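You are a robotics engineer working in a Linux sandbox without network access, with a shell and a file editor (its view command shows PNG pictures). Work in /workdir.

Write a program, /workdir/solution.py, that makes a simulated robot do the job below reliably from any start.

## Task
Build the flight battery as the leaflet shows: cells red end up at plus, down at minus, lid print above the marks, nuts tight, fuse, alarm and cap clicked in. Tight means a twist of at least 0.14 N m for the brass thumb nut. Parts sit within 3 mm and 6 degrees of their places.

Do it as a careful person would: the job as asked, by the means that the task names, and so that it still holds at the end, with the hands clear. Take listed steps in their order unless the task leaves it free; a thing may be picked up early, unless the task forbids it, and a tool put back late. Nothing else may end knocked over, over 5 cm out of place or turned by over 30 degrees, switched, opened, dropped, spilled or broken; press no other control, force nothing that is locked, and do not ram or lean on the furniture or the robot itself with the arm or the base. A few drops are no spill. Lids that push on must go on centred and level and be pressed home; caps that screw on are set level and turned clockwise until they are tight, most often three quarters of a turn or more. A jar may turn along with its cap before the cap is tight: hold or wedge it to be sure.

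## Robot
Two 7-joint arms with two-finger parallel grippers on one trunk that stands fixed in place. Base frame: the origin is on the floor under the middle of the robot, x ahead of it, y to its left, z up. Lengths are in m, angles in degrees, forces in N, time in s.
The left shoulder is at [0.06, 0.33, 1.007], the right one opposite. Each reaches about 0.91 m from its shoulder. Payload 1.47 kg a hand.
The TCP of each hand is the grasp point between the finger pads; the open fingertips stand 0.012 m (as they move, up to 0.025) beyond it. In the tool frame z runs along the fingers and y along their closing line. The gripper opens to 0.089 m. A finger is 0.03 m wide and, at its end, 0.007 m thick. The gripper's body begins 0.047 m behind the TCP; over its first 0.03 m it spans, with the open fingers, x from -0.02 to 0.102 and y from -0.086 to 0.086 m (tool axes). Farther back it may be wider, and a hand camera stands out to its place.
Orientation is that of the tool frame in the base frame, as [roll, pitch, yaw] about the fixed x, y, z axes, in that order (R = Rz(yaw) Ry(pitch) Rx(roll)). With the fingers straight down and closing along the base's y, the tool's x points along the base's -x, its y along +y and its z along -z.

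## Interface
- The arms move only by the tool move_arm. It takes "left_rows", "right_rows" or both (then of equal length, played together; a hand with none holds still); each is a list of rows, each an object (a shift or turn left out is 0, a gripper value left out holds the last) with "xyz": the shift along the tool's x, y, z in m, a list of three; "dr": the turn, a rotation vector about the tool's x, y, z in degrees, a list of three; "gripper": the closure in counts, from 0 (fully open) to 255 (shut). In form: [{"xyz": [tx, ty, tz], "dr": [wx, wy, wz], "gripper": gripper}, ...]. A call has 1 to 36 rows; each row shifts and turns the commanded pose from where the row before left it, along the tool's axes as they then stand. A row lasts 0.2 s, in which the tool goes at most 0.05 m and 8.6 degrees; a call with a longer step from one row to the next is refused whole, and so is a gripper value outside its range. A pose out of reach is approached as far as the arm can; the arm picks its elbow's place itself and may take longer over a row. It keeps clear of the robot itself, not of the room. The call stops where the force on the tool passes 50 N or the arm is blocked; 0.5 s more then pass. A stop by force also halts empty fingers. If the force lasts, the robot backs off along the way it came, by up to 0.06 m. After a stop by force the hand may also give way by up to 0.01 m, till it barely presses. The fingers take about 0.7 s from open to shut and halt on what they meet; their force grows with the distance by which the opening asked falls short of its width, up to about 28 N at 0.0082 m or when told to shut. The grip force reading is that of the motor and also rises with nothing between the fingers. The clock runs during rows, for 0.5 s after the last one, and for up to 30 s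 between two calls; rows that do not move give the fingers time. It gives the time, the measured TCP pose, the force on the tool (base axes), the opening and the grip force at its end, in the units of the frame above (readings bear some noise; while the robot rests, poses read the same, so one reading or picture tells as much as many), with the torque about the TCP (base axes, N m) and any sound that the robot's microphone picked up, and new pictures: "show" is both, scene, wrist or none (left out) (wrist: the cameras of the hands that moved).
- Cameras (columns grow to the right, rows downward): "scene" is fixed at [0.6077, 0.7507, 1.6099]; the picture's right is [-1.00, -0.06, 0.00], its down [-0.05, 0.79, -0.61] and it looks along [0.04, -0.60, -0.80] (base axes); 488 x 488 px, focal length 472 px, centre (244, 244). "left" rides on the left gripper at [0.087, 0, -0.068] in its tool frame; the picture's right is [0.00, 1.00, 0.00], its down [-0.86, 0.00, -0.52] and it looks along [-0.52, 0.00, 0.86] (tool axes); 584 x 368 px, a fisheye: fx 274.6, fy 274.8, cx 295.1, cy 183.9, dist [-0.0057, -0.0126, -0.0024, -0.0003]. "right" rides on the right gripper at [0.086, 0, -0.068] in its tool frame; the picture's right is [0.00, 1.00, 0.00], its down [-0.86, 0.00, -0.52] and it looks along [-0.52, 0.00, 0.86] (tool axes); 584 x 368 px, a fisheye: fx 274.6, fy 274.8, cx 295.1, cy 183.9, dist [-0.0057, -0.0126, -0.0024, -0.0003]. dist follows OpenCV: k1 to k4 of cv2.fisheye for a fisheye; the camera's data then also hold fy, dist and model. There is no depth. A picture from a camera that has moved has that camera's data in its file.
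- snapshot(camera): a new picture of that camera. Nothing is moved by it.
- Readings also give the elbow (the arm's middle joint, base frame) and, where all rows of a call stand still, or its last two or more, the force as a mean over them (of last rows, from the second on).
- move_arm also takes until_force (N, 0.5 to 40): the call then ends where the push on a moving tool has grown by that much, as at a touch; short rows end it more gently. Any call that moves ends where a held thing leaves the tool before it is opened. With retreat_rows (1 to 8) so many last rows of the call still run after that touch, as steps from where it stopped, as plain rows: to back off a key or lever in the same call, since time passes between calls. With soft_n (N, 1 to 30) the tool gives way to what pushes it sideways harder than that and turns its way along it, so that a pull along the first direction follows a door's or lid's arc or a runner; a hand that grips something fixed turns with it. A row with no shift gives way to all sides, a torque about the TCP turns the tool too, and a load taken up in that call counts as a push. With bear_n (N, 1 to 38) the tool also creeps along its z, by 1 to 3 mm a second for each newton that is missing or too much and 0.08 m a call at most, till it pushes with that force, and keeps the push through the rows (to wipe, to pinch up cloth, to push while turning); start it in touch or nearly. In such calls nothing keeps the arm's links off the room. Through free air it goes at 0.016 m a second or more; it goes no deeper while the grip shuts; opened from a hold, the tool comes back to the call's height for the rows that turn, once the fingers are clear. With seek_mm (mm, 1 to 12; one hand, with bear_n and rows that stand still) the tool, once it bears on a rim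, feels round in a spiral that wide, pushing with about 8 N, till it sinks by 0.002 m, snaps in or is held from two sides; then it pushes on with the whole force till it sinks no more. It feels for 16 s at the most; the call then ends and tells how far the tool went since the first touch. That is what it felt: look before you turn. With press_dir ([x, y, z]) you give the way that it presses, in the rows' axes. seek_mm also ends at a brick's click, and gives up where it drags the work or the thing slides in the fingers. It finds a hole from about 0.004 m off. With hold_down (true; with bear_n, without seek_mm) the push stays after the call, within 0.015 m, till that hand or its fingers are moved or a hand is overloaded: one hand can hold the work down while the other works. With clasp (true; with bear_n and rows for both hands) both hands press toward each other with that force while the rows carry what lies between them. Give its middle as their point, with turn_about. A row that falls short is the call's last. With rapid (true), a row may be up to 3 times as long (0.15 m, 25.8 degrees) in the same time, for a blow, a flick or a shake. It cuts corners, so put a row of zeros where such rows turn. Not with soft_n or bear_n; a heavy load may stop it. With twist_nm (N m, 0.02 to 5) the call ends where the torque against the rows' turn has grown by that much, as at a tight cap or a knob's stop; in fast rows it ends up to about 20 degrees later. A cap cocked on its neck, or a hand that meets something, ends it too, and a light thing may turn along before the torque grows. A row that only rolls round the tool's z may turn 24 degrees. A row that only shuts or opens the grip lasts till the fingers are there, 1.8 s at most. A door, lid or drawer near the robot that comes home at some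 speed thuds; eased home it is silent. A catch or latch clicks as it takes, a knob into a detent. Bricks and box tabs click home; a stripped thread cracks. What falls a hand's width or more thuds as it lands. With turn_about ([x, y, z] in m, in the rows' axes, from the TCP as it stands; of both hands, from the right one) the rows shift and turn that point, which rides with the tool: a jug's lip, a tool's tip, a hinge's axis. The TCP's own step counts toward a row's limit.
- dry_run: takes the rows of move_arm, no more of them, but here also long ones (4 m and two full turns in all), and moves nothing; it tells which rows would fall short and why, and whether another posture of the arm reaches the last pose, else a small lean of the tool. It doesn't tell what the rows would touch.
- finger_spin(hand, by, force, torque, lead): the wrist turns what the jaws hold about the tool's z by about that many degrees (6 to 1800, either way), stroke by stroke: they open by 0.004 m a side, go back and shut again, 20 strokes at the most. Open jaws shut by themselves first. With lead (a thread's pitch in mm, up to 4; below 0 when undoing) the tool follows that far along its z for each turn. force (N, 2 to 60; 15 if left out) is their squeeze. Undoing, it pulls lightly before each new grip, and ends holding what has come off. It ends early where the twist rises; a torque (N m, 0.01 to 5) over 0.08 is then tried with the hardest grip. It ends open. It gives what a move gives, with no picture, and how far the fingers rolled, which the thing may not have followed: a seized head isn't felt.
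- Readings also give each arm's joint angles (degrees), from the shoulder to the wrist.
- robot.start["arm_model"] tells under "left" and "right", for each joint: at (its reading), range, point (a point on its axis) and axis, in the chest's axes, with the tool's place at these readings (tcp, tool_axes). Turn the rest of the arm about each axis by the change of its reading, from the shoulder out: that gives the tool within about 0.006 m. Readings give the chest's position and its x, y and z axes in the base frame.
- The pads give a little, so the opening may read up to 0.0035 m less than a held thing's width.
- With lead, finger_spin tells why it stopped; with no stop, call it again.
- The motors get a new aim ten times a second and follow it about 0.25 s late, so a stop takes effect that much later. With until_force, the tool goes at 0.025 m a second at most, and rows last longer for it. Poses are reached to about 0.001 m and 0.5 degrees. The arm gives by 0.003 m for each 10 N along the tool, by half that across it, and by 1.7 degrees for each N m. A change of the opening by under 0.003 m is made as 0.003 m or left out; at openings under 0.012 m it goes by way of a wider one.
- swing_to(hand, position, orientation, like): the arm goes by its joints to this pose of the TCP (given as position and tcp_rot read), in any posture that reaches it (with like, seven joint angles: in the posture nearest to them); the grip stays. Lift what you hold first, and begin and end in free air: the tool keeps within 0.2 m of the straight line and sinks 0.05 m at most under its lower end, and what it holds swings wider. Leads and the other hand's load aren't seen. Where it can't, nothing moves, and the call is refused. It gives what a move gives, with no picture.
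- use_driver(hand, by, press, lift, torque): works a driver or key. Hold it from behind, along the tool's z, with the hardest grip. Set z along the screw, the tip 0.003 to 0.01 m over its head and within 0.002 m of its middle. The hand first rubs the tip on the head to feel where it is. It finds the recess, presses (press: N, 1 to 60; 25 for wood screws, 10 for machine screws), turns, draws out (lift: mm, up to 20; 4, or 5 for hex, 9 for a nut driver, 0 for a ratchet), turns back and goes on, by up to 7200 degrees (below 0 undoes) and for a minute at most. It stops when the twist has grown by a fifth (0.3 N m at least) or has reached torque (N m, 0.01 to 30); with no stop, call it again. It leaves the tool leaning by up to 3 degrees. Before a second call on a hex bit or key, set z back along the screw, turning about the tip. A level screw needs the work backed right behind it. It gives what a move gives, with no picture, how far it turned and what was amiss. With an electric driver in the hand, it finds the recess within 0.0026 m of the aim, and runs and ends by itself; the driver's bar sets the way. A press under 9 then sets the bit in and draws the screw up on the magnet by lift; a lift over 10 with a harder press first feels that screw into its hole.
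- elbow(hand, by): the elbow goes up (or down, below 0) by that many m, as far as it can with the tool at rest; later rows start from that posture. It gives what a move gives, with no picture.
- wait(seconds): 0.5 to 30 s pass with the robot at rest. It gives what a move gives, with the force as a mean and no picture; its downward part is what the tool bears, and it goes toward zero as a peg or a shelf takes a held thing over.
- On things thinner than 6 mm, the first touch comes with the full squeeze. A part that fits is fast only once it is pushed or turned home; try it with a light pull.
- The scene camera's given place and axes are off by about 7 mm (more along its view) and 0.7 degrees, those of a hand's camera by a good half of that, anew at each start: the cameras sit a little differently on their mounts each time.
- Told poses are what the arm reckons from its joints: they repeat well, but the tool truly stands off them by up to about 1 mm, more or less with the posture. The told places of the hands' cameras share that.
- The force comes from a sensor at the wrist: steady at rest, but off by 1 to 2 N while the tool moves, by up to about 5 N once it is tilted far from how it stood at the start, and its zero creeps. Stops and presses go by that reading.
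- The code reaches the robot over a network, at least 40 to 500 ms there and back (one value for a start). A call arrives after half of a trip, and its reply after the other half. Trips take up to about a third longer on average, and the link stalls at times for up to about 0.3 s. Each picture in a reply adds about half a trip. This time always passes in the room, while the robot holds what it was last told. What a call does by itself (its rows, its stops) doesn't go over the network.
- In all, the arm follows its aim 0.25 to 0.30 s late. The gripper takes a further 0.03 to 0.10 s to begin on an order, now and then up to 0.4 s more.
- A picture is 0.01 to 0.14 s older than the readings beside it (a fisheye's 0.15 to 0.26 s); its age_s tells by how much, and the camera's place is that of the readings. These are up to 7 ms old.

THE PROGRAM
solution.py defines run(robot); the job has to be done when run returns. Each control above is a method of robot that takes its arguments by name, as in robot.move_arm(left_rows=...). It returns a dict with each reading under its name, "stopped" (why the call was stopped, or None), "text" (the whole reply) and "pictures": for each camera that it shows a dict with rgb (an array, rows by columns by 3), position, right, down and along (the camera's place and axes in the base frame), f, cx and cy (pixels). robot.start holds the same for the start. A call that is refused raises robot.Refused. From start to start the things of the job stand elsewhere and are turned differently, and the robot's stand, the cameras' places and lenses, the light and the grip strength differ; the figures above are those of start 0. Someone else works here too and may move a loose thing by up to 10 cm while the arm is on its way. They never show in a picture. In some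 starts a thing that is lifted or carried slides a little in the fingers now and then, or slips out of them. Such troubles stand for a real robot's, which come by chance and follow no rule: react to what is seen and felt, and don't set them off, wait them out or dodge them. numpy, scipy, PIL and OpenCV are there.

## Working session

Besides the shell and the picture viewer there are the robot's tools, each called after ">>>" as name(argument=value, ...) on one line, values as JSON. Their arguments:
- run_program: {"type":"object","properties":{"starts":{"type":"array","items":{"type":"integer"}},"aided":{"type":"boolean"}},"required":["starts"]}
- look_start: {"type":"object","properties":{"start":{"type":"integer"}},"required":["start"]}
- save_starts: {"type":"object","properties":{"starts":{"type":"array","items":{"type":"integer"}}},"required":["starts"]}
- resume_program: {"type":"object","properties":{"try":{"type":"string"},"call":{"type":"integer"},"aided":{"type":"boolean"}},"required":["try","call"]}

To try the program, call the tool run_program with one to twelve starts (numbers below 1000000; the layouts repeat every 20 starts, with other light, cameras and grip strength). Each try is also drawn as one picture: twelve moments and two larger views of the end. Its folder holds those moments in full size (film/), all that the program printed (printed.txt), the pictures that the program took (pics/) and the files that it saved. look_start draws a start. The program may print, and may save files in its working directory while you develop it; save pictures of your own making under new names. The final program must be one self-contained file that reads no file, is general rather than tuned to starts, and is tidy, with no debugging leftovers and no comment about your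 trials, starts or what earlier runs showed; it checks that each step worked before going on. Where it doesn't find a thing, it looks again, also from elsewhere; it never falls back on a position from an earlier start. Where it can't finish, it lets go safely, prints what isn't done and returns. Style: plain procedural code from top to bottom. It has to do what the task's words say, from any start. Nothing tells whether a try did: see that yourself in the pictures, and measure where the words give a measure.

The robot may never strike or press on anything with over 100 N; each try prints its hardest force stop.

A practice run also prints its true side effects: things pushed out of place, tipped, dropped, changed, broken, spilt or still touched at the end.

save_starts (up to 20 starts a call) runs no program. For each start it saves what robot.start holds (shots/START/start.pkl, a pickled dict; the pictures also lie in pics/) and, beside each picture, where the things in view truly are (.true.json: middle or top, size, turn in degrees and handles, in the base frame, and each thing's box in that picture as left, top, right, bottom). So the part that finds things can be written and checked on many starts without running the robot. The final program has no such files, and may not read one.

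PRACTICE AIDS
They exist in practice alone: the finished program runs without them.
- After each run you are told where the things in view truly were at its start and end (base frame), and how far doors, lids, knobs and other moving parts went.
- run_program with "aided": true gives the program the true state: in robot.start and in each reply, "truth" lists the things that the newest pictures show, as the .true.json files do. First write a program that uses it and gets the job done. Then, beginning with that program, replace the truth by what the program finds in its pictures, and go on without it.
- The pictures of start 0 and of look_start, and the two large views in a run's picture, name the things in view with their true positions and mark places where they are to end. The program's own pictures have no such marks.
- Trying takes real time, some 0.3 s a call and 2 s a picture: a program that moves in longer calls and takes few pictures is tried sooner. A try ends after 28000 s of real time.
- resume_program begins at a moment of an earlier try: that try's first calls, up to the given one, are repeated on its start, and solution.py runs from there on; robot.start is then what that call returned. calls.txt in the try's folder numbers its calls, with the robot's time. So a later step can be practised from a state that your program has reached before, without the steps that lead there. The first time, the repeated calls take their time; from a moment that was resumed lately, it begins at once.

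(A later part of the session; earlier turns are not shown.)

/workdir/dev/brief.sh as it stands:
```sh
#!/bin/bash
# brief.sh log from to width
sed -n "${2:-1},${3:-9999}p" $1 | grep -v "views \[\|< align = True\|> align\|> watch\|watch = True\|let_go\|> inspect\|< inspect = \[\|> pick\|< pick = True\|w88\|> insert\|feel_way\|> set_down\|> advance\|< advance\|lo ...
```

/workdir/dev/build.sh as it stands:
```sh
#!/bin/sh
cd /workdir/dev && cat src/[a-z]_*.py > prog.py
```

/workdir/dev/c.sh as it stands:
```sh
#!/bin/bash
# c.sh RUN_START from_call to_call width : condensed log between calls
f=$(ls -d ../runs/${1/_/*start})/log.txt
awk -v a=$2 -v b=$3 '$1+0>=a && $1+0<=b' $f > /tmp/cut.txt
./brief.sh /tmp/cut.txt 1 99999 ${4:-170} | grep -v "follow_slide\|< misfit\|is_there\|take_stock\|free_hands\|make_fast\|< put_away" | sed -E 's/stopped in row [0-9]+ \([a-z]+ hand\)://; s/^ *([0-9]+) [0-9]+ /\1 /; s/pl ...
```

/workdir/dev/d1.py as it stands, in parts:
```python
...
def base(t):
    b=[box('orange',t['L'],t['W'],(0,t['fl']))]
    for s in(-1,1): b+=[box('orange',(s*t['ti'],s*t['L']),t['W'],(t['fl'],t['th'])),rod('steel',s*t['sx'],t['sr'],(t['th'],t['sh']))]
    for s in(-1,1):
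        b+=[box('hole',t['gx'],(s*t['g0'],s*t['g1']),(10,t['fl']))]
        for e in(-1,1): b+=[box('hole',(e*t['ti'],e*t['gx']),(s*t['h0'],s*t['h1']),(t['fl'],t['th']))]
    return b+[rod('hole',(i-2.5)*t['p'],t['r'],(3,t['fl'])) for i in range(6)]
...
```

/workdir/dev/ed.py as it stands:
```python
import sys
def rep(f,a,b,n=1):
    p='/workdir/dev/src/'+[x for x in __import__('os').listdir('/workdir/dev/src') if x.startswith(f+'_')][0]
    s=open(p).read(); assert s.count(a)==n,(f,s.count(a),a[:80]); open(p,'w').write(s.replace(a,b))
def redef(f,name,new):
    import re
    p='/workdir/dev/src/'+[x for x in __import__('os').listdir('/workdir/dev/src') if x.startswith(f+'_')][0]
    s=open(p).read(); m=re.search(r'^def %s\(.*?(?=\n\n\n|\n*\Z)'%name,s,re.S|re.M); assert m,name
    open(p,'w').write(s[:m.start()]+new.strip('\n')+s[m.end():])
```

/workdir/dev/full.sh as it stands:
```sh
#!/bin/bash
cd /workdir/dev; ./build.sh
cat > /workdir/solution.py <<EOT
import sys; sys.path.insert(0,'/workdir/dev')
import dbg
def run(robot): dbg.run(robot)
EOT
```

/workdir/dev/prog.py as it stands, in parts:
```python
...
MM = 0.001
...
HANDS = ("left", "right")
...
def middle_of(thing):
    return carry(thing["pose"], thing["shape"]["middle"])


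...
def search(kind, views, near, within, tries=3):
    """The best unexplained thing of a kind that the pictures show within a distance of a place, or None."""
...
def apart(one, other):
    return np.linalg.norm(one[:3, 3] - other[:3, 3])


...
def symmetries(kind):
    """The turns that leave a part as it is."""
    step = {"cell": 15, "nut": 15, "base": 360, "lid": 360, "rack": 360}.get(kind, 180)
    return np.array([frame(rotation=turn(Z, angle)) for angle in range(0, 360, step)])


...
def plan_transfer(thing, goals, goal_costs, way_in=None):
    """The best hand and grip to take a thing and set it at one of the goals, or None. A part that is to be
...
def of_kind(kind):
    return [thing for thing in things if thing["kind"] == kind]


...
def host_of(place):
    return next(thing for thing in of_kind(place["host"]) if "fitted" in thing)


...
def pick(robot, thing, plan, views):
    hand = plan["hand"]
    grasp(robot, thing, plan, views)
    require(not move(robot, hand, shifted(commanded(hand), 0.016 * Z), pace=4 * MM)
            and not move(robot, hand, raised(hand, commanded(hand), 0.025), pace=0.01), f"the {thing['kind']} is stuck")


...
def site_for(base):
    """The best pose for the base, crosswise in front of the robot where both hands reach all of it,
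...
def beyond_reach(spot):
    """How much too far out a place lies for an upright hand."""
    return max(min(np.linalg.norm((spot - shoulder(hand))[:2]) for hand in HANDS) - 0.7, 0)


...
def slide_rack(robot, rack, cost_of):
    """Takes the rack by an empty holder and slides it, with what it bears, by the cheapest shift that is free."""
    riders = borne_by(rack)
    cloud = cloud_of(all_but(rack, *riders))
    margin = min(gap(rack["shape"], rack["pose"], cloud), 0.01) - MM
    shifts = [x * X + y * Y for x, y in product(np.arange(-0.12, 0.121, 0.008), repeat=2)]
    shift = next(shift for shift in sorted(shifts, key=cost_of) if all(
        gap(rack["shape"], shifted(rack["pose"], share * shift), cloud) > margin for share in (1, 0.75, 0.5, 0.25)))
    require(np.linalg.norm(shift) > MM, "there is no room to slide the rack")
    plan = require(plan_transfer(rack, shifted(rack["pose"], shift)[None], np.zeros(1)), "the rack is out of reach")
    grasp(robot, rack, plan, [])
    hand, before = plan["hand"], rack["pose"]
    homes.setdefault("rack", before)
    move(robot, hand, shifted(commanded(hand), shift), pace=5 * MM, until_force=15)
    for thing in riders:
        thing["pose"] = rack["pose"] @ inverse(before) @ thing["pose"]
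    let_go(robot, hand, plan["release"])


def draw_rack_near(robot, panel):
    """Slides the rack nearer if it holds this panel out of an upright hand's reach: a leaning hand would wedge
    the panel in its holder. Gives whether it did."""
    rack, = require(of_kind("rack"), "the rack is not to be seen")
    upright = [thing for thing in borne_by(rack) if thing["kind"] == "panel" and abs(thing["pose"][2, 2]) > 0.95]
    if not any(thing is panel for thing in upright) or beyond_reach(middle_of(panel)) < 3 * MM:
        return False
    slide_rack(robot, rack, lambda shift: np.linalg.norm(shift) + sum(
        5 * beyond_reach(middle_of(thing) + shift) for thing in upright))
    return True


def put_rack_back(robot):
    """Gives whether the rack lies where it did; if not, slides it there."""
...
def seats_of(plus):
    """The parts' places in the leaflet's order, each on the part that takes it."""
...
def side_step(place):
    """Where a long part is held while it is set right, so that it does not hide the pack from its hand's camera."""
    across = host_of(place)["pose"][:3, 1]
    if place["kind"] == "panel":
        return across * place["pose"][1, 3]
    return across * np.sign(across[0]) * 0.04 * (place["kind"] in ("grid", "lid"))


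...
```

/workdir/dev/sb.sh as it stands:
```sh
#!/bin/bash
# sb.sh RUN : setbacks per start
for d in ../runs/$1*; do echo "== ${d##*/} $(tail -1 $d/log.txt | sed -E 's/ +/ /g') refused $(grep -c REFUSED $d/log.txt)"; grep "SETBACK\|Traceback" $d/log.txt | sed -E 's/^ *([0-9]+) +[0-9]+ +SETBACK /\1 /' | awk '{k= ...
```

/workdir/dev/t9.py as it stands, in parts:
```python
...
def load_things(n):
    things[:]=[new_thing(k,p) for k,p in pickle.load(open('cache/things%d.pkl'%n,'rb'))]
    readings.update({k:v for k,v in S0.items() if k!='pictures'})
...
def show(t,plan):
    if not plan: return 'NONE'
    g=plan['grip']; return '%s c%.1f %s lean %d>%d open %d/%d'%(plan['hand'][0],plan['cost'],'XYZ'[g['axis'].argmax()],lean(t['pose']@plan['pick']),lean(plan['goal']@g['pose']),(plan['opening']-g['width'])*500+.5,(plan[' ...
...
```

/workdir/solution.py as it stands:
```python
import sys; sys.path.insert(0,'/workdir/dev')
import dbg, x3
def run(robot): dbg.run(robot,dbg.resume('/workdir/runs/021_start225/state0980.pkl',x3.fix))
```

```bash
cd /workdir/dev; cat > t26.py <<'EOF'
from t9 import *
def grasp(robot,thing,plan,views): holding[plan['hand']]=plan; out.append(show(thing,plan))
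def move(robot,hand,goal,**k):
    rack,=of_kind('rack'); rack['pose']=holding[hand]['goal']
P.grasp=grasp; P.move=move; P.let_go=lambda *a: holding.clear()
for n in range(20):
    load_things(n); homes.clear(); base=of_kind('base')[0]; out=[]; T0=time.time()
    pose,way=site_for(base); base['pose']=pose; base['fitted']=None
    things[:]=[t for t in things if t['kind'] not in('cell','grid','link')]
    rack,=of_kind('rack'); p0=rack['pose']
    for place in [p for p in seats_of([1,0,1,0,1,0]) if p['kind']=='panel']:
        t=min([t for t in of_kind('panel') if 'fitted' not in t],key=lambda t:middle_of(t)[0])
        for k in range(3):
            try:
                if not draw_rack_near(None,t): break
            except Setback as e: out.append(str(e)); break
            out.append('slid %s'%((rack['pose']-p0)[:2,3]*1000).round())
        goals = host_of(place)["pose"] @ place["pose"] @ symmetries('panel')
        out.append(show(t,plan_transfer(t,goals,np.zeros(len(goals)),side_step(place)+(STATIONS['panel'][0]+25)*MM*Z))); t['pose']=goals[0]; t['fitted']=place
    try: put_rack_back(None)
    except Setback as e: out.append(str(e))
    print(n,'%.0fs'%(time.time()-T0),' | '.join(out).replace(' lean','').replace(' open',''),'%.0f'%(1000*apart(rack['pose'],p0)))
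EOF
python3 t26.py
```

```text
0 4s l c0.2 Y 1>0 8/8 | l c0.1 X 0>0 8/8 | slid [-32.   0.] | NONE | l c0.1 X 0>0 8/8 0
1 1s l c1.1 Y 6>6 8/8 | l c0.1 X 0>0 8/8 | slid [-56.   8.] | l c1.6 Y 18>18 8/8 | l c0.1 X 0>0 8/8 0
2 1s l c0.4 Y 5>6 8/8 | l c0.1 X 0>0 8/8 | slid [-40.   0.] | l c1.6 Y 18>18 8/8 | l c0.1 X 0>0 8/8 0
3 1s l c0.5 Y 1>0 8/8 | l c0.1 X 0>0 8/8 | slid [-40.   8.] | l c2.0 Y 24>24 8/8 | l c0.1 X 0>0 8/8 0
4 1s l c0.6 Y 1>0 8/8 | l c0.1 X 0>0 8/8 | slid [-48.   0.] | NONE | l c0.1 X 0>0 8/8 0
5 1s l c0.1 Y 0>0 8/8 | slid [-96.   0.] | l c0.3 Y 5>6 8/8 | l c1.1 Y 5>6 8/8 | l c0.1 X 0>0 8/8 0
6 1s l c1.6 Y 17>18 8/8 | l c0.1 X 0>0 8/8 | slid [-64.   0.] | l c1.6 Y 18>18 8/8 | l c0.1 X 0>0 8/8 0
7 1s l c0.1 Y 0>0 8/8 | slid [-104.    0.] | l c0.3 Y 6>6 8/8 | l c1.1 Y 6>6 8/8 | l c0.1 X 0>0 8/8 0
8 1s l c0.1 Y 0>0 8/8 | slid [-88.  -8.] | l c0.1 Y 1>0 8/8 | NONE | l c0.1 X 0>0 8/8 0
9 1s l c0.1 Y 0>0 8/8 | slid [-80.   0.] | l c0.2 Y 6>6 8/8 | l c1.6 Y 18>18 8/8 | l c0.1 X 0>0 8/8 0
10 1s l c0.1 Y 0>0 8/8 | slid [-80.  56.] | l c0.1 Y 1>0 8/8 | l c1.1 Y 13>12 8/8 | l c0.1 X 0>0 8/8 0
11 1s l c0.9 Y 17>18 8/8 | l c0.1 X 0>0 8/8 | slid [-32.  16.] | l c1.5 Y 18>18 8/8 | l c0.1 X 0>0 8/8 0
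12 1s l c0.4 Y 11>12 8/8 | l c0.1 X 0>0 8/8 | slid [-40.   0.] | l c1.3 Y 11>12 8/8 | l c0.1 X 0>0 8/8 0
13 1s l c0.1 Y 0>0 8/8 | slid [-96.   0.] | l c0.1 Y 0>0 8/8 | NONE | l c0.1 X 0>0 8/8 0
14 1s l c0.1 Y 0>0 8/8 | slid [-80.  -8.] | l c0.1 Y 1>0 8/8 | l c1.2 Y 12>12 8/8 | l c0.1 X 0>0 8/8 0
15 1s l c0.1 Y 0>0 8/8 | slid [-80.   0.] | l c0.1 Y 1>0 8/8 | l c0.9 Y 11>12 8/8 | l c0.1 X 0>0 8/8 0
16 1s l c2.0 Y 24>24 8/8 | l c0.1 X 0>0 8/8 | slid [-64.  16.] | l c1.6 Y 19>18 8/8 | l c0.1 X 0>0 8/8 0
17 1s NONE | l c0.1 X 0>0 8/8 | slid [-72.   8.] | NONE | l c0.1 X 0>0 8/8 0
18 1s l c2.0 Y 24>24 8/8 | l c0.1 X 0>0 8/8 | slid [-64.   0.] | NONE | l c0.1 X 0>0 8/8 0
19 1s l c0.1 Y 0>0 8/8 | slid [-80.   0.] | l c0.1 Y 2>0 8/8 | NONE | l c0.1 X 0>0 8/8 0
```

```bash
cd /workdir/dev; python3 - <<'EOF'
from ed import *
rep('g','for hand in HANDS) - 0.7, 0)','for hand in HANDS) - 0.68, 0)')
rep('g','np.arange(-0.12, 0.121, 0.008)','np.arange(-0.136, 0.137, 0.008)')
rep('g','beyond_reach(middle_of(panel)) < 3 * MM','beyond_reach(middle_of(panel)) < 6 * MM')
EOF
./build.sh; python3 t26.py | sed -E 's/l c0.1 [XY] 0>0 8\/8 (\| slid|0$)/\1/g; s/ 8\/8//g'; ./full.sh
```

```text
0 4s l c0.2 Y 1>0 | | slid [-48.   0.] | l c0.8 Y 1>0 | 0
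1 1s | slid [-80.   0.] | l c0.1 Y 2>0 | l c0.6 Y 6>6 | 0
2 1s l c0.4 Y 5>6 | | slid [-56.   8.] | l c0.8 Y 1>0 | 0
3 1s l c0.5 Y 1>0 | | slid [-64.   0.] | l c0.6 Y 1>0 | 0
4 1s l c0.6 Y 1>0 | | slid [-64.  24.] | l c0.7 Y 1>0 | 0
5 1s | slid [-112.    0.] | l c0.3 Y 5>6 | l c0.6 Y 5>6 | 0
6 1s | slid [-88.   0.] | l c0.1 Y 2>0 | l c0.5 Y 0>0 | 0
7 1s | slid [-120.    0.] | l c0.3 Y 6>6 | l c0.6 Y 0>0 | 0
8 1s | slid [-128.   88.] | l c0.1 Y 1>0 | l c0.5 Y 1>0 | 0
9 1s | slid [-104.    0.] | l c0.2 Y 6>6 | l c0.6 Y 6>6 | 0
10 1s | slid [-96.  56.] | l c0.1 Y 1>0 | l c0.7 Y 13>12 | 0
11 1s l c0.9 Y 17>18 | | slid [-56.   8.] | l c0.7 Y 6>6 | 0
12 1s l c0.4 Y 11>12 | | slid [-64.   0.] | l c0.6 Y 11>12 | 0
13 1s | slid [-112.  -16.] | l c0.1 Y 0>0 | l c0.7 Y 0>0 | 0
14 1s | slid [-104.    0.] | l c0.1 Y 1>0 | l c0.5 Y 6>6 | 0
15 1s | slid [-96.   8.] | l c0.1 Y 1>0 | l c0.5 Y 11>12 | 0
16 1s | slid [-88.   0.] | l c0.1 Y 2>0 | l c0.6 Y 1>0 | 0
17 1s | slid [-96.   0.] | l c0.2 Y 1>0 | l c0.6 Y 0>0 | 0
18 1s | slid [-88.   0.] | l c0.1 Y 1>0 | l c0.5 Y 0>0 | 0
19 1s | slid [-96.  24.] | l c0.1 Y 2>0 | l c1.0 Y 2>0 | 0
```

>>> run_program(starts=[244,246,248,253,256,257])

```text
start 244: the program ran to its end; ended at 2505 s after 1365 calls; force stops 0; side effects: none; picture: runs/025_start244/film.png
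truly, at the start (base frame, m): pack base middle [0.691, 0.022, 0.8], turned -176.0 degrees; blue cell middle [0.552, 0.377, 0.783], turned 132.0 degrees; blue cell middle [0.577, 0.279, 0.783], turned -93.0 degrees; blue cell middle [0.642, 0.275, 0.783], turned -93.0 degrees; blue cell middle [0.645, 0.335, 0.783], turned -93.0 degrees; blue cell middle [0.573, 0.219, 0.783], turned -93.0 degrees; blue cell middle [0.638, 0.216, 0.783], turned -93.0 degrees; side panel middle [0.733, 0.27, 0.793], turned -93.0 degrees; side panel middle [0.802, 0.266, 0.793], turned -93.0 degrees; cell grid middle [0.712, -0.282, 0.76], turned -101.0 degrees; copper link middle [0.844, 0.099, 0.748], turned -12.0 degrees; copper link middle [0.739, -0.429, 0.748], turned 161.0 degrees; copper link middle [0.539, -0.137, 0.754], turned 18.0 degrees; pack lid middle [0.831, -0.242, 0.758], turned -122.0 degrees; brass thumb nut middle [0.511, -0.236, 0.747], turned -98.0 degrees; brass thumb nut middle [0.546, -0.306, 0.755], turned -73.0 degrees
truly, at the end (base frame, m): pack base middle [0.561, 0.031, 0.8], turned 79.0 degrees; blue cell middle [0.568, 0.068, 0.781], turned 121.0 degrees; blue cell middle [0.572, 0.092, 0.781], turned -104.0 degrees; side panel middle [0.577, 0.028, 0.791], turned 80.0 degrees; side panel middle [0.545, 0.035, 0.791], turned 80.0 degrees; cell grid middle [0.561, 0.032, 0.823], turned 79.0 degrees; pack lid middle [0.562, 0.032, 0.846], turned 79.0 degrees; brass thumb nut middle [0.577, 0.119, 0.855], turned -65.0 degrees; brass thumb nut middle [0.545, -0.056, 0.855], turned -140.0 degrees; blade fuse middle [0.554, -0.009, 0.862], turned 79.0 degrees; voltage alarm middle [0.562, 0.032, 0.864], turned 79.0 degrees; dust cap middle [0.569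, 0.07, 0.861], turned 81.0 degrees; cell rack middle [0.687, 0.274, 0.755], turned -94.0 degrees; fittings board middle [0.693, -0.252, 0.748], turned -91.0 degrees

start 246: the program ran to its end; ended at 1072 s after 712 calls; force stops 0; side effects: pack cell0 on the floor; picture: runs/025_start246/film.png
truly, at the start (base frame, m): pack base middle [0.645, 0.05, 0.8], turned 69.0 degrees; blue cell middle [0.507, 0.314, 0.775], turned -177.0 degrees; blue cell middle [0.598, 0.324, 0.783], turned -98.0 degrees; blue cell middle [0.662, 0.314, 0.783], turned -98.0 degrees; blue cell middle [0.671, 0.373, 0.783], turned -98.0 degrees; blue cell middle [0.589, 0.264, 0.783], turned -98.0 degrees; blue cell middle [0.654, 0.255, 0.783], turned -98.0 degrees; side panel middle [0.752, 0.301, 0.793], turned -98.0 degrees; side panel middle [0.821, 0.291, 0.793], turned -98.0 degrees; cell grid middle [0.775, -0.14, 0.752], turned -11.0 degrees; copper link middle [0.562, -0.116, 0.748], turned -120.0 degrees; copper link middle [0.665, -0.441, 0.756], turned 37.0 degrees; copper link middle [0.496, -0.348, 0.748], turned -115.0 degrees; pack lid middle [0.897, -0.334, 0.755], turned 170.0 degrees; brass thumb nut middle [0.549, -0.308, 0.755], turned -99.0 degrees; brass thumb nut middle [0.57, -0.379, 0.755], turned -177.0 degrees
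truly, at the end (base frame, m): pack base middle [0.605, 0.031, 0.8], turned 90.0 degrees; blue cell middle [0.462, 0.108, 0.011], turned -150.0 degrees; blue cell middle [0.605, -0.007, 0.781], turned 126.0 degrees; blue cell middle [0.605, 0.018, 0.781], turned 127.0 degrees; blue cell middle [0.605, 0.068, 0.781], turned 108.0 degrees; blue cell middle [0.605, -0.032, 0.781], turned -113.0 degrees; blue cell middle [0.605, 0.043, 0.781], turned -126.0 degrees; side panel middle [0.752, 0.301, 0.793], turned -98.0 degrees; side panel middle [0.822, 0.291, 0.793], turned -98.0 degrees; cell grid middle [0.775, -0.14, 0.752], turned -11.0 degrees; copper link middle [0.562, -0.116, 0.748], turned -120.0 degrees; copper link middle [0.665, -0.441, 0.756], turned 37.0 degrees; copper link middle [0.496, -0.348, 0.748], turned -115.0 degrees; pack lid middle [0.897, -0.334, 0.755], turned 170.0 degrees; brass thumb nut middle [0.549, -0.308, 0.755], turned -99.0 degrees; brass thumb nut middle [0.57, -0.379, 0.755], turned -177.0 degrees
Not done: no loose cell is to be seen. Still to fit: 1 lid, 2 panel, 1 cell, 1 grid, 1 fuse, 1 cap, 3 link, 2 nut, 1 alarm.

start 248: the program ran to its end; ended at 2097 s after 1242 calls; force stops 0; side effects: none; picture: runs/025_start248/film.png
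truly, at the start (base frame, m): pack base middle [0.652, 0.135, 0.8], turned -92.0 degrees; blue cell middle [0.635, 0.456, 0.783], turned 42.0 degrees; blue cell middle [0.621, 0.37, 0.783], turned -85.0 degrees; blue cell middle [0.686, 0.376, 0.783], turned -85.0 degrees; blue cell middle [0.68, 0.436, 0.783], turned -85.0 degrees; blue cell middle [0.609, 0.282, 0.783], turned -180.0 degrees; blue cell middle [0.691, 0.317, 0.783], turned -85.0 degrees; side panel middle [0.776, 0.385, 0.793], turned -85.0 degrees; side panel middle [0.846, 0.392, 0.793], turned -85.0 degrees; cell grid middle [0.746, -0.227, 0.76], turned -91.0 degrees; copper link middle [0.727, 0.157, 0.748], turned 126.0 degrees; copper link middle [0.592, -0.4, 0.748], turned -10.0 degrees; copper link middle [0.722, -0.075, 0.756], turned -111.0 degrees; pack lid middle [0.902, -0.223, 0.755], turned -164.0 degrees; brass thumb nut middle [0.605, -0.074, 0.755], turned 85.0 degrees; brass thumb nut middle [0.56, -0.265, 0.755], turned -137.0 degrees
truly, at the end (base frame, m): pack base middle [0.561, 0.03, 0.8], turned -100.0 degrees; blue cell middle [0.572, 0.091, 0.781], turned 65.0 degrees; side panel middle [0.577, 0.026, 0.791], turned -100.0 degrees; side panel middle [0.546, 0.033, 0.791], turned -100.0 degrees; cell grid middle [0.561, 0.031, 0.823], turned 80.0 degrees; pack lid middle [0.561, 0.03, 0.846], turned -100.0 degrees; brass thumb nut middle [0.546, -0.057, 0.855], turned 45.0 degrees; brass thumb nut middle [0.577, 0.118, 0.855], turned 46.0 degrees; blade fuse middle [0.568, 0.07, 0.862], turned 80.0 degrees; voltage alarm middle [0.561, 0.03, 0.864], turned -100.0 degrees; dust cap middle [0.554, -0.009, 0.861], turned 81.0 degrees; cell rack middle [0.73, 0.38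, 0.755], turned -85.0 degrees

start 253: the program ran to its end; ended at 2203 s after 1357 calls; force stops 0; side effects: none; picture: runs/025_start253/film.png
truly, at the start (base frame, m): pack base middle [0.696, 0.075, 0.8], turned 108.0 degrees; blue cell middle [0.544, 0.368, 0.775], turned 131.0 degrees; blue cell middle [0.626, 0.348, 0.783], turned -87.0 degrees; blue cell middle [0.73, 0.344, 0.783], turned 132.0 degrees; blue cell middle [0.687, 0.411, 0.783], turned -87.0 degrees; blue cell middle [0.526, 0.289, 0.775], turned -31.0 degrees; blue cell middle [0.694, 0.291, 0.783], turned -87.0 degrees; side panel middle [0.781, 0.356, 0.793], turned -87.0 degrees; side panel middle [0.851, 0.36, 0.793], turned -87.0 degrees; cell grid middle [0.516, -0.154, 0.752], turned 93.0 degrees; copper link middle [0.728, -0.12, 0.756], turned -119.0 degrees; copper link middle [0.532, 0.059, 0.748], turned -86.0 degrees; copper link middle [0.557, -0.441, 0.748], turned -32.0 degrees; pack lid middle [0.829, -0.247, 0.758], turned -97.0 degrees; brass thumb nut middle [0.61, -0.161, 0.755], turned -180.0 degrees; brass thumb nut middle [0.524, -0.305, 0.747], turned -71.0 degrees
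truly, at the end (base frame, m): pack base middle [0.605, 0.014, 0.8], turned -90.0 degrees; blue cell middle [0.605, -0.049, 0.781], turned -117.0 degrees; side panel middle [0.589, 0.014, 0.791], turned 90.0 degrees; cell grid middle [0.605, 0.014, 0.823], turned 90.0 degrees; pack lid middle [0.605, 0.014, 0.846], turned -90.0 degrees; brass thumb nut middle [0.605, -0.075, 0.855], turned 114.0 degrees; brass thumb nut middle [0.605, 0.103, 0.855], turned 157.0 degrees; blade fuse middle [0.605, 0.055, 0.862], turned 90.0 degrees; voltage alarm middle [0.605, 0.014, 0.864], turned 90.0 degrees; dust cap middle [0.605, -0.025, 0.861], turned 90.0 degrees; cell rack middle [0.736, 0.354, 0.755], turned -87.0 degrees

start 256: the program ran to its end; ended at 2218 s after 1285 calls; force stops 0; side effects: none; picture: runs/025_start256/film.png
truly, at the start (base frame, m): pack base middle [0.653, -0.07, 0.8], turned -75.0 degrees; blue cell middle [0.533, 0.379, 0.775], turned -165.0 degrees; blue cell middle [0.592, 0.233, 0.783], turned -91.0 degrees; blue cell middle [0.718, 0.249, 0.783], turned -71.0 degrees; blue cell middle [0.658, 0.292, 0.783], turned -91.0 degrees; blue cell middle [0.558, 0.18, 0.783], turned -36.0 degrees; blue cell middle [0.656, 0.172, 0.783], turned -91.0 degrees; side panel middle [0.748, 0.23, 0.793], turned -91.0 degrees; side panel middle [0.818, 0.229, 0.793], turned -91.0 degrees; cell grid middle [0.75, -0.213, 0.76], turned -100.0 degrees; copper link middle [0.591, -0.422, 0.756], turned 22.0 degrees; copper link middle [0.536, -0.224, 0.753], turned 36.0 degrees; copper link middle [0.878, -0.31, 0.748], turned 117.0 degrees; pack lid middle [0.81, -0.333, 0.758], turned -92.0 degrees; brass thumb nut middle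 [0.576, -0.285, 0.755], turned 178.0 degrees; brass thumb nut middle [0.511, -0.377, 0.747], turned -15.0 degrees
truly, at the end (base frame, m): pack base middle [0.589, 0.001, 0.8], turned -91.0 degrees; blue cell middle [0.59, 0.063, 0.781], turned 59.0 degrees; side panel middle [0.605, 0.001, 0.791], turned 89.0 degrees; side panel middle [0.573, 0.002, 0.791], turned 89.0 degrees; cell grid middle [0.589, 0.001, 0.823], turned -91.0 degrees; pack lid middle [0.589, 0.001, 0.846], turned -91.0 degrees; brass thumb nut middle [0.59, 0.09, 0.855], turned 109.0 degrees; brass thumb nut middle [0.587, -0.088, 0.855], turned -91.0 degrees; blade fuse middle [0.589, 0.042, 0.862], turned 89.0 degrees; voltage alarm middle [0.589, 0.001, 0.864], turned 88.0 degrees; dust cap middle [0.588, -0.038, 0.861], turned 89.0 degrees; fittings board middle [0.695, -0.334, 0.748], turned -91.0 degrees

start 257: the program ran to its end; ended at 3197 s after 1614 calls; force stops 0; side effects: none; picture: runs/025_start257/film.png
truly, at the start (base frame, m): pack base middle [0.656, -0.021, 0.8], turned -89.0 degrees; blue cell middle [0.597, 0.431, 0.775], turned 123.0 degrees; blue cell middle [0.602, 0.262, 0.783], turned -98.0 degrees; blue cell middle [0.728, 0.271, 0.783], turned 85.0 degrees; blue cell middle [0.675, 0.313, 0.783], turned -98.0 degrees; blue cell middle [0.594, 0.203, 0.783], turned -98.0 degrees; blue cell middle [0.658, 0.194, 0.783], turned -98.0 degrees; side panel middle [0.756, 0.241, 0.793], turned -98.0 degrees; side panel middle [0.826, 0.232, 0.793], turned -98.0 degrees; cell grid middle [0.802, -0.115, 0.757], turned -134.0 degrees; copper link middle [0.53, 0.075, 0.748], turned -73.0 degrees; copper link middle [0.504,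 -0.327, 0.748], turned 148.0 degrees; copper link middle [0.503, -0.192, 0.748], turned 58.0 degrees; pack lid middle [0.885, -0.296, 0.756], turned -8.0 degrees; brass thumb nut middle [0.578, -0.303, 0.755], turned -120.0 degrees; brass thumb nut middle [0.585, -0.377, 0.755], turned -52.0 degrees
truly, at the end (base frame, m): pack base middle [0.605, 0.001, 0.8], turned -90.0 degrees; blue cell middle [0.604, -0.062, 0.781], turned -76.0 degrees; side panel middle [0.589, 0.001, 0.791], turned 90.0 degrees; cell grid middle [0.604, 0.001, 0.823], turned -90.0 degrees; pack lid middle [0.604, 0.001, 0.846], turned -90.0 degrees; brass thumb nut middle [0.604, -0.088, 0.855], turned -90.0 degrees; brass thumb nut middle [0.605, 0.09, 0.855], turned -112.0 degrees; blade fuse middle [0.604, 0.042, 0.862], turned 90.0 degrees; voltage alarm middle [0.604, 0.001, 0.864], turned 90.0 degrees; dust cap middle [0.604, -0.038, 0.861], turned 89.0 degrees; fittings board middle [0.696, -0.302, 0.748], turned -85.0 degrees
```

```bash
cd /workdir/dev; cp -r src src_025; ./sb.sh 025 | cut -c1-700
```

```text
== 025_start244 1365 2505 END real 1628 cpu 193 mem 213 refused 0

== 025_start246  712 1072 END real 669 cpu 133 mem 208 refused 0
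136 offer the cell slipped out of the fingers; 445 advance no loose cell is to be seen; 486 inspect the cell is not where it was; 516 advance no loose cell is to be seen x8
== 025_start248 1242 2097 END real 1386 cpu 170 mem 211 refused 0

== 025_start253 1355 2203 END real 1461 cpu 191 mem 235 refused 2
775 inspect the lid is not where it was; 1156 pick the fingers did not close on the alarm
== 025_start256 1285 2218 END real 1471 cpu 178 mem 237 refused 0
1080 inspect the alarm is not where it was
== 025_start257 1614 3196 END real 1944 cpu 255 mem 243 refused 0
80 set_down the base slipped out of the fingers; 361 lower_in the cell slipped out of the fingers; 883 advance no grip on the lid is within reach; 926 inspect the lid is not where it was; 974 pick the lid is not where it was x4
```

View /workdir/runs/025_start256/film.png

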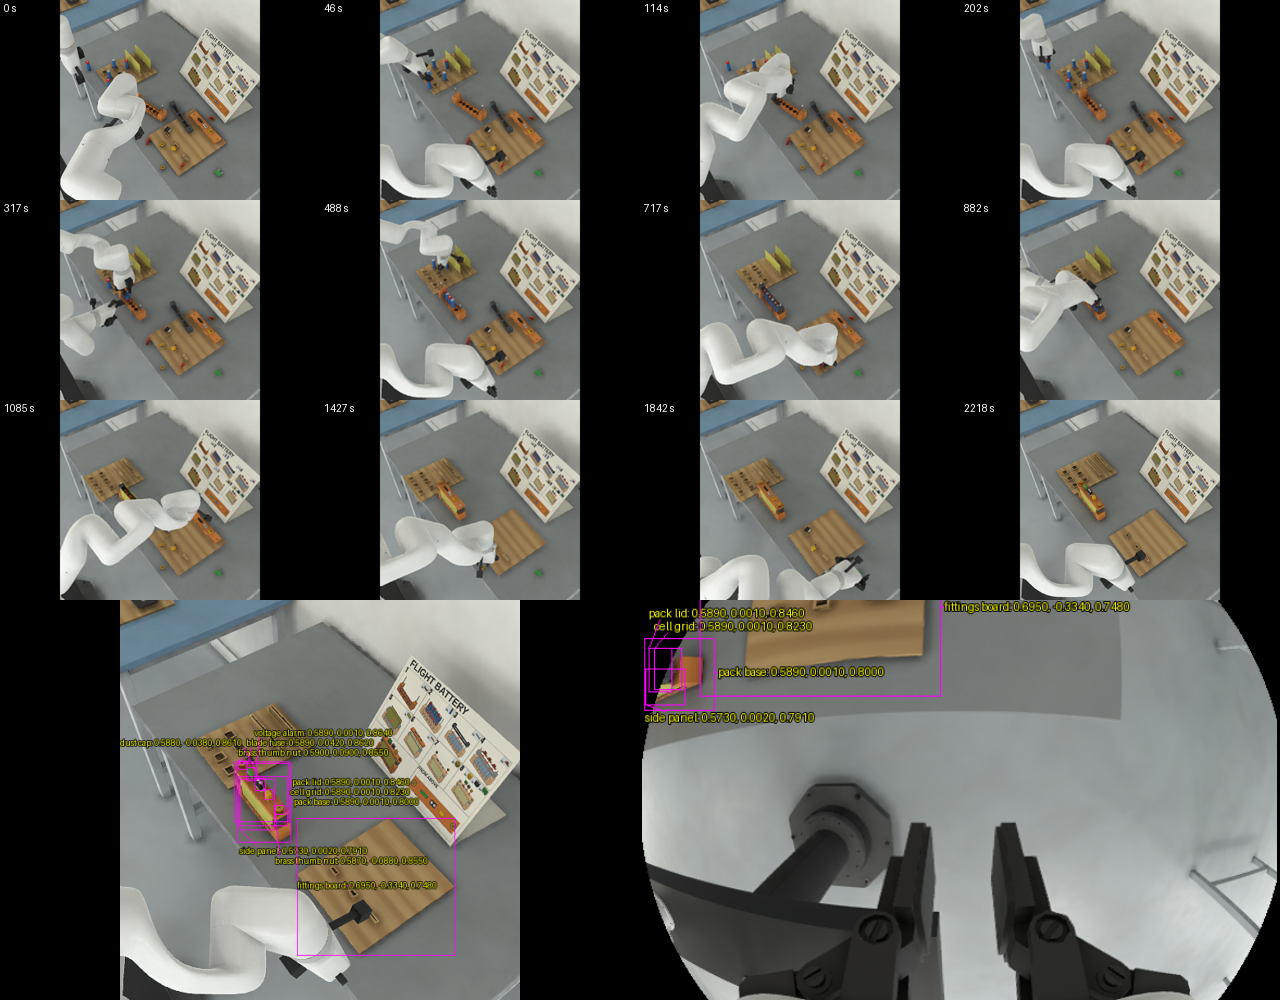

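```bash
cd /workdir/dev; cat > t27.py <<'EOF'
import glob,re
for d in sorted(glob.glob('/workdir/runs/019*')+glob.glob('/workdir/runs/02[015]*')):
    L=open(d+'/log.txt').read().split('\n'); pick=None
    for i,l in enumerate(L):
        if '> pick(' in l: pick=l; t0=None
        if pick and t0 is None and re.search(r' \. move_arm',l) and int(l.split()[0])>=int(pick.split()[0])+8: t0=int(l.split()[1])
        if 'SETBACK' in l and 'slipped' in l:
            k=l.split()[5]; p=[x for x in L[i-3:i] if ' . ' in x]
            nxt=[x for x in L[i:i+80] if '< search('+k in x]
            print(d.split('start')[1],k,l.split()[0],'dt',int(l.split()[1])-(t0 or 0),'from',re.search(r'\[[^\]]*\]',pick).group(0).replace('  ',' '),'at',p[-1].split()[3] if p else '',re.search(r'\[[^\]]*\]',p[-1]).group(0) if p else '','->',re.sub(r' +',' ',nxt[0].split('=')[1])[:62] if nxt else '')
EOF
python3 t27.py; ./c.sh 025_257 868 1130 210 | grep -i "lid" | grep -v "^[0-9]* m[0-9]* lid.*d\[" | cut -c1-200 | sed -E 's/arr \[0.0\] \[[^]]*\]//' | head -40
```

```text
10 alarm 210 dt 15 from [ 654.8 -125.1 751.8] at swing_to [585.2  54.1 849.4] ->  alarm[606.3 86.4 747.6] up[-0.03 1. -0.05] yaw-134.5 m0.61 f0
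15 lid 73 dt 8 from [ 793.8 -349.5 757.4] at move_arm [ 716.6 -378.1  880.8] ->  lid[ 760.8 -361.9 757.1] up[ 0. -0.01 1. ] yaw-90.6 m0.86 f0.
203 link 736 dt 11 from [ 658.6 -137.  748. ] at swing_to [636.7 -96.  840. ] ->  link[ 647.7 -114. 747.9] up[-0.01 -0.01 1. ] yaw167.6 m0.78 f
203 panel 901 dt 45 from [795.1 240. 792.5] at move_arm [575.5  -0.9 872. ] ->  panel[740.4 239.3 792.5] up[0. 0.06 1. ] yaw89.8 m0.70 f0.59 
218 grid 471 dt 8 from [ 755.6 -484.5 755.2] at move_arm [ 755.2 -481.   784.6] ->  grid[ 755.8 -484. 755.8] up[0.04 0.06 1. ] yaw101.4 m0.77 f0.
218 panel 701 dt 10 from [753.4 376.3 794.3] at swing_to [638.1 103.1 985.5] ->  panel[704.2 108.3 741. ] up[-0. 1. -0.02] yaw133.7 m0.91 f0.9
221 base 78 dt 9 from [648.6  8.4 799.9] at move_arm [631.5 -18.3 813.4] ->  base[641.9 5.9 799.8] up[-0. -0. 1.] yaw56.4 m0.80 f0.79 
221 cell 427 dt 5 from [659.8 202.4 782.7] at move_arm [660.7 201.7 843.8] ->  cell[659.1 201.7 783. ] up[ 0.01 -0. -1. ] yaw25.1 m0.73 f0.7
221 grid 560 dt 8 from [731.  31. 752.3] at swing_to [648.   12.3 904.9] ->  grid[730.1 23.3 754.3] up[-0.01 0.03 -1. ] yaw-76.6 m0.85 f0.
225 cell 315 dt 14 from [692.3 296.9 782.2] at swing_to [649.9 247.6 921.5] ->  cell[645.8 258.2 781.8] up[-0.01 -0. 1. ] yaw-12.0 m0.79 f0.9
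227 cell 355 dt 15 from [704.6 391.3 783.2] at swing_to [ 503.7  425.5 1021.8] ->  cell[556.2 454.1 749.4] up[ 1. -0. 0.03] yaw93.7 m0.84 f0.90 
229 cell 315 dt 11 from [682.8 296.1 782.7] at move_arm [683.5 296.1 868.2] ->  cell[682.5 295. 781. ] up[ 0.01 -0. 1. ] yaw168.0 m0.78 f0.90
246 cell 136 dt 12 from [506. 314.1 774.3] at swing_to [594.9 191.3 951.2] ->  None 
257 base 80 dt 17 from [655.5 -20.1 799.7] at move_arm [605.   32.4 812.7] ->  base[603. 1. 799.8] up[-0. 0. 1.] yaw89.7 m0.78 f0.89 
257 cell 361 dt 45 from [658.5 194. 783.1] at move_arm [605.  -11.8 843.5] ->  cell[605.5 -11.3 778.9] up[-0. 0. -1.] yaw-96.0 m0.55 f0.70 
883 < search(lid [0.7304,-0.0597,0.7529] 0.1400) = lid[714.8 -35. 758.5] up[0.16 -0.08 -0.98] yaw97.8 
883 < pt(lid[714.8 -35. 758.5] up[0.16 -0.08 -0.98] yaw97.8 ) = None 
883 < pt(lid[714.8 -35. 758.5] up[0.16 -0.08 -0.98] yaw97.8 arr arr) = None 
883 < plan_staging(lid[714.8 -35. 758.5] up[0.16 -0.08 -0.98] yaw97.8 [0.0,0.0,1.0] arr [0.04,0.0003,0.055]) = None 
883 SETBACK advance no grip on the lid is within reach
914 < search(lid [0.7,0.0] 1) = lid[730.7 -39.3 751.] up[0.01 -0.02 1.] yaw87.8 4s
926 < search(lid [0.7307,-0.0393,0.751] 0.1400) = None 
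926 SETBACK inspect the lid is not where it was
957 < search(lid [0.7,0.0] 1) = lid[734. -42.5 751.] up[0.01 -0.02 1.] yaw78.4 5s
969 < search(lid [0.734,-0.0425,0.751] 0.1400) = lid[725.4 -29.3 748.3] up[0.01 -0.05 1.] yaw86.0 
969 < pt(lid[725.4 -29.3 748.3] up[0.01 -0.05 1.] yaw86.0 ) = plan(right c3.0 Y place lean 0 open 58/58) 
974 m162 grasp lid 31/342 d[-0.26 0.02 -0.11] r[-0.1 -0.1 0.2]
974 SETBACK pick the lid is not where it was
1005 < search(lid [0.7,0.0] 1) = lid[754.4 -78.3 751.6] up[0.02 -0.01 1.] yaw58.9 
1016 < pt(lid[755.6 -78.7 751.1] up[0.02 -0.01 1.] yaw58.7 ) = plan(right c2.7 Y place lean 12 open 58/58) 
1020 m173 grasp lid 48/325 d[-0.05 0.32 -0.34] r[-0.1 -0.5 -0.1]
1020 SETBACK pick the lid is not where it was
1050 < search(lid [0.7,0.0] 1) = lid[765.6 -84.9 751.5] up[0.02 0.01 1.] yaw50.2 2s
1062 < search(lid [0.7656,-0.0849,0.7515] 0.1400) = lid[742.7 -25.5 749.] up[0.04 -0.02 1.] yaw76.4 3s
1075 < pt(lid[733.9 -17.9 751.1] up[0.01 -0.01 1.] yaw83.0 ) = None 
1075 < pt(lid[733.9 -17.9 751.1] up[0.01 -0.01 1.] yaw83.0 arr arr) = plan(right c5.6 Y place lean 35 open 58/58) 
1075 < pt(lid[730. 60. 750.] up[0. 0. 1.] yaw90.0 ) = plan(left c1.8 Y place lean 5 open 58/58) 
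1075 < plan_staging(lid[733.9 -17.9 751.1] up[0.01 -0.01 1.] yaw83.0 [0.0,0.0,1.0] arr [0.04,0.0003,0.055]) = plan(right c5.6 Y place lean 35 open 58/58) 
1080 m184 grasp lid 49/293 d[-0.2 -0.37 0.44] r[0.6 -0.3 -0.]
1080 SETBACK pick the lid is not where it was
1110 < search(lid [0.7,0.0] 1) = lid[733. -57.7 750.7] up[0.01 -0.02 1.] yaw77.1 5s
1122 < pt(lid[719.4 -44.4 748.] up[0.01 -0.01 1.] yaw87.8 ) = plan(right c4.1 Y place lean 5 open 58/58) 
1129 m195 grasp lid 127/329 d[-0.5 -0.4 0.84] r[-0.3 -0.1 -0.7]
1129 SETBACK pick the lid is not where it was
```

```bash
cd /workdir/dev; awk '$1+0>=838 && $1+0<=884' ../runs/025_start257/log.txt | grep -v "height_over\|misfit\|align\|follow" | sed -E 's/ +/ /g; s/stopped in row [0-9]+ \([a-z]+ hand\)://; s/move_arm//; s/T \[[^]]*\]//' | cut -c1-170 | head -40; grep " views" ../runs/025_start257/log.txt | awk '$1>=905 && $1<=1022' | tr -s ' ' | sed -E 's/ [0-9]+ views//' | tr -d '\n'
```

```text
 840 1488 views [(181, 'r')]
 843 1494 views [(182, 'r')]
 846 1499 views [(183, 'r')]
 846 1499 < inspect = [{},{},{}] 3s
 846 1499 < plan_transfer(lid[ 884.1 -295.4 754.7] up[-0.06 -0.01 1. ] yaw-8.5 m0.85 f0.85 arr [0.0] [0.04, 0.0003, 0.055]) = None 
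 846 1499 < plan_transfer(lid[ 884.1 -295.4 754.7] up[-0.06 -0.01 1. ] yaw-8.5 m0.85 f0.85 arr arr) = plan(right c4.6 Y place lean 35 open 58/58) 
 846 1499 < plan_transfer(lid[730. 0. 750.] up[0. 0. 1.] yaw90.0 m0.85 f0.85 arr [0.0] [0.04, 0.0003, 0.055]) = None 
 846 1499 < plan_transfer(lid[ 884.1 -295.4 754.7] up[-0.06 -0.01 1. ] yaw-8.5 m0.85 f0.85 arr arr) = plan(right c5.7 Y place lean 35 open 58/58) 
 846 1499 < plan_transfer(lid[730. -60. 750.] up[0. 0. 1.] yaw90.0 m0.85 f0.85 arr [0.0] [0.04, 0.0003, 0.055]) = plan(right c1.9 Y place lean 5 open 58/58) 
 846 1499 < plan_staging(lid[ 884.1 -295.4 754.7] up[-0.06 -0.01 1. ] yaw-8.5 m0.85 f0.85 [0.0, 0.0, 1.0] arr [0.04, 0.0003, 0.055]) = plan(right c5.7 Y place lean 35 ope
 846 1499 > pick(lid[ 884.1 -295.4 754.7] up[-0.06 -0.01 1. ] yaw-8.5 m0.85 f0.85 plan(right c5.7 Y place lean 35 open 58/58))
 847 1499 .  right [ 842.2 -310.6 843. ] F [-0.3, -0.3, -0.8]  w88.9 
 851 1512 views [(184, 'r')]
 851 1512 measure#139 grasp lid 271/279 d[-0.51 -0.27 -0.13] r[ 0.1 -0. 0. ]
 851 1512 measure#140 grasp lid 1449/1590 d[-0.44 -0.26 -0.12] r[-0. 0.1 0. ]
 852 1512 .  right [ 880.2 -293.9 820.4] F [-0.4, -0.6, -0.7]  w58.1 
 854 1515 .  right [ 880.4 -294.9 776.9] F [-0.1, -0.7, -0.4]  w58.1 
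 855 1519 .  right [ 880.2 -294.7 769.2] F [-0.1, -0.5, -0.7]  w57.8 
 856 1521 .  right [ 880.3 -294.6 769.6] F [-0.3, -0.5, -0.6]  w42.2 
 858 1526 < pick = None 
 858 1526 > set_down(right P[730. -60. 743.] z[-0. 0. 1.] x[ 0. 1. -0.] 0.0580)
 865 1536 views [(185, 'r')]
 865 1536 measure#141 measure_held lid 147/209 d[ 0.38 0.16 -0.22] r[0.3 0.1 0. ]
 865 1536 measure#142 measure_held lid 35/177 d[ 0.01 -0.88 -0.5 ] r[-1.4 -0. -0. ]
 867 1538 .  right [729.5 -63.9 773. ] F [-0.7, 0.8, -2.4]  w42.2 
 868 1541 .  right [729.9 -64.1 767.9] F [-0.1, 0.8, -1.6]  w42.2 
 868 1543 > let_go(right 0.0580)
 869 1543 .  right [729.8 -64.1 767.9] F [-0.6, 0.6, -1.8]  w58.1 
 870 1547 < let_go = None 
 870 1547 < set_down = None 
 870 1547 < advance = False 6s
 870 1547 > advance(seat(lid [ 0. 0. 96.]))
 870 1547 > inspect(lid[730.4 -59.7 752.9] up[ 0. -0.01 1. ] yaw89.9 m0.85 f0.85)
 871 1547 .  right [729.5 -65. 812.9] F [-0.6, 0.8, -1.8]  w88.9 
 875 1555 views [(186, 'r')]
 878 1559 views [(187, 'r')]
 883 1569 views [(188, 'r')]
 883 1569 < search(lid [0.7304, -0.0597, 0.7529] 0.1400) = lid[714.8 -35. 758.5] up[ 0.16 -0.08 -0.98] yaw97.8 m0.43 f0.30 
 883 1569 < inspect = [{},{},{}] 5s
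 883 1569 < plan_transfer(lid[714.8 -35. 758.5] up[ 0.16 -0.08 -0.98] yaw97.8 m0.85 f0.85 arr [0.0] [0.04, 0.0003, 0.055]) = None 
 907 [(194, 'r')] 910 [(195, 'r')] 913 [(196, 'r')] 918 [(197, 'r')] 921 [(198, 'r')] 926 [(199, 'r')] 933 [(200, 'l')] 936 [(201, 'l')] 939 [(202, 'l')] 942 [(203, 'l')] 947 [(204, 'r')] 950 [(205, 'r')] 953 [(206, 'r')] 956 [(207, 'r')] 961 [(208, 'r')] 964 [(209, 'r')] 969 [(210, 'r')] 974 [(211, 'r')] 981 [(212, 'l')] 984 [(213, 'l')] 987 [(214, 'l')] 990 [(215, 'l')] 995 [(216, 'r')] 998 [(217, 'r')]1001 [(218, 'r')]1004 [(219, 'r')]1009 [(220, 'r')]1013 [(221, 'r')]1016 [(222, 'r')]1020 [(223, 'r')]
```

```bash
cd /workdir/dev; python3 show.py 025_257 0.7 0 v185 v186 v188 v197 v199 v208 v210 v211 v223
```

```text
(no output)
```

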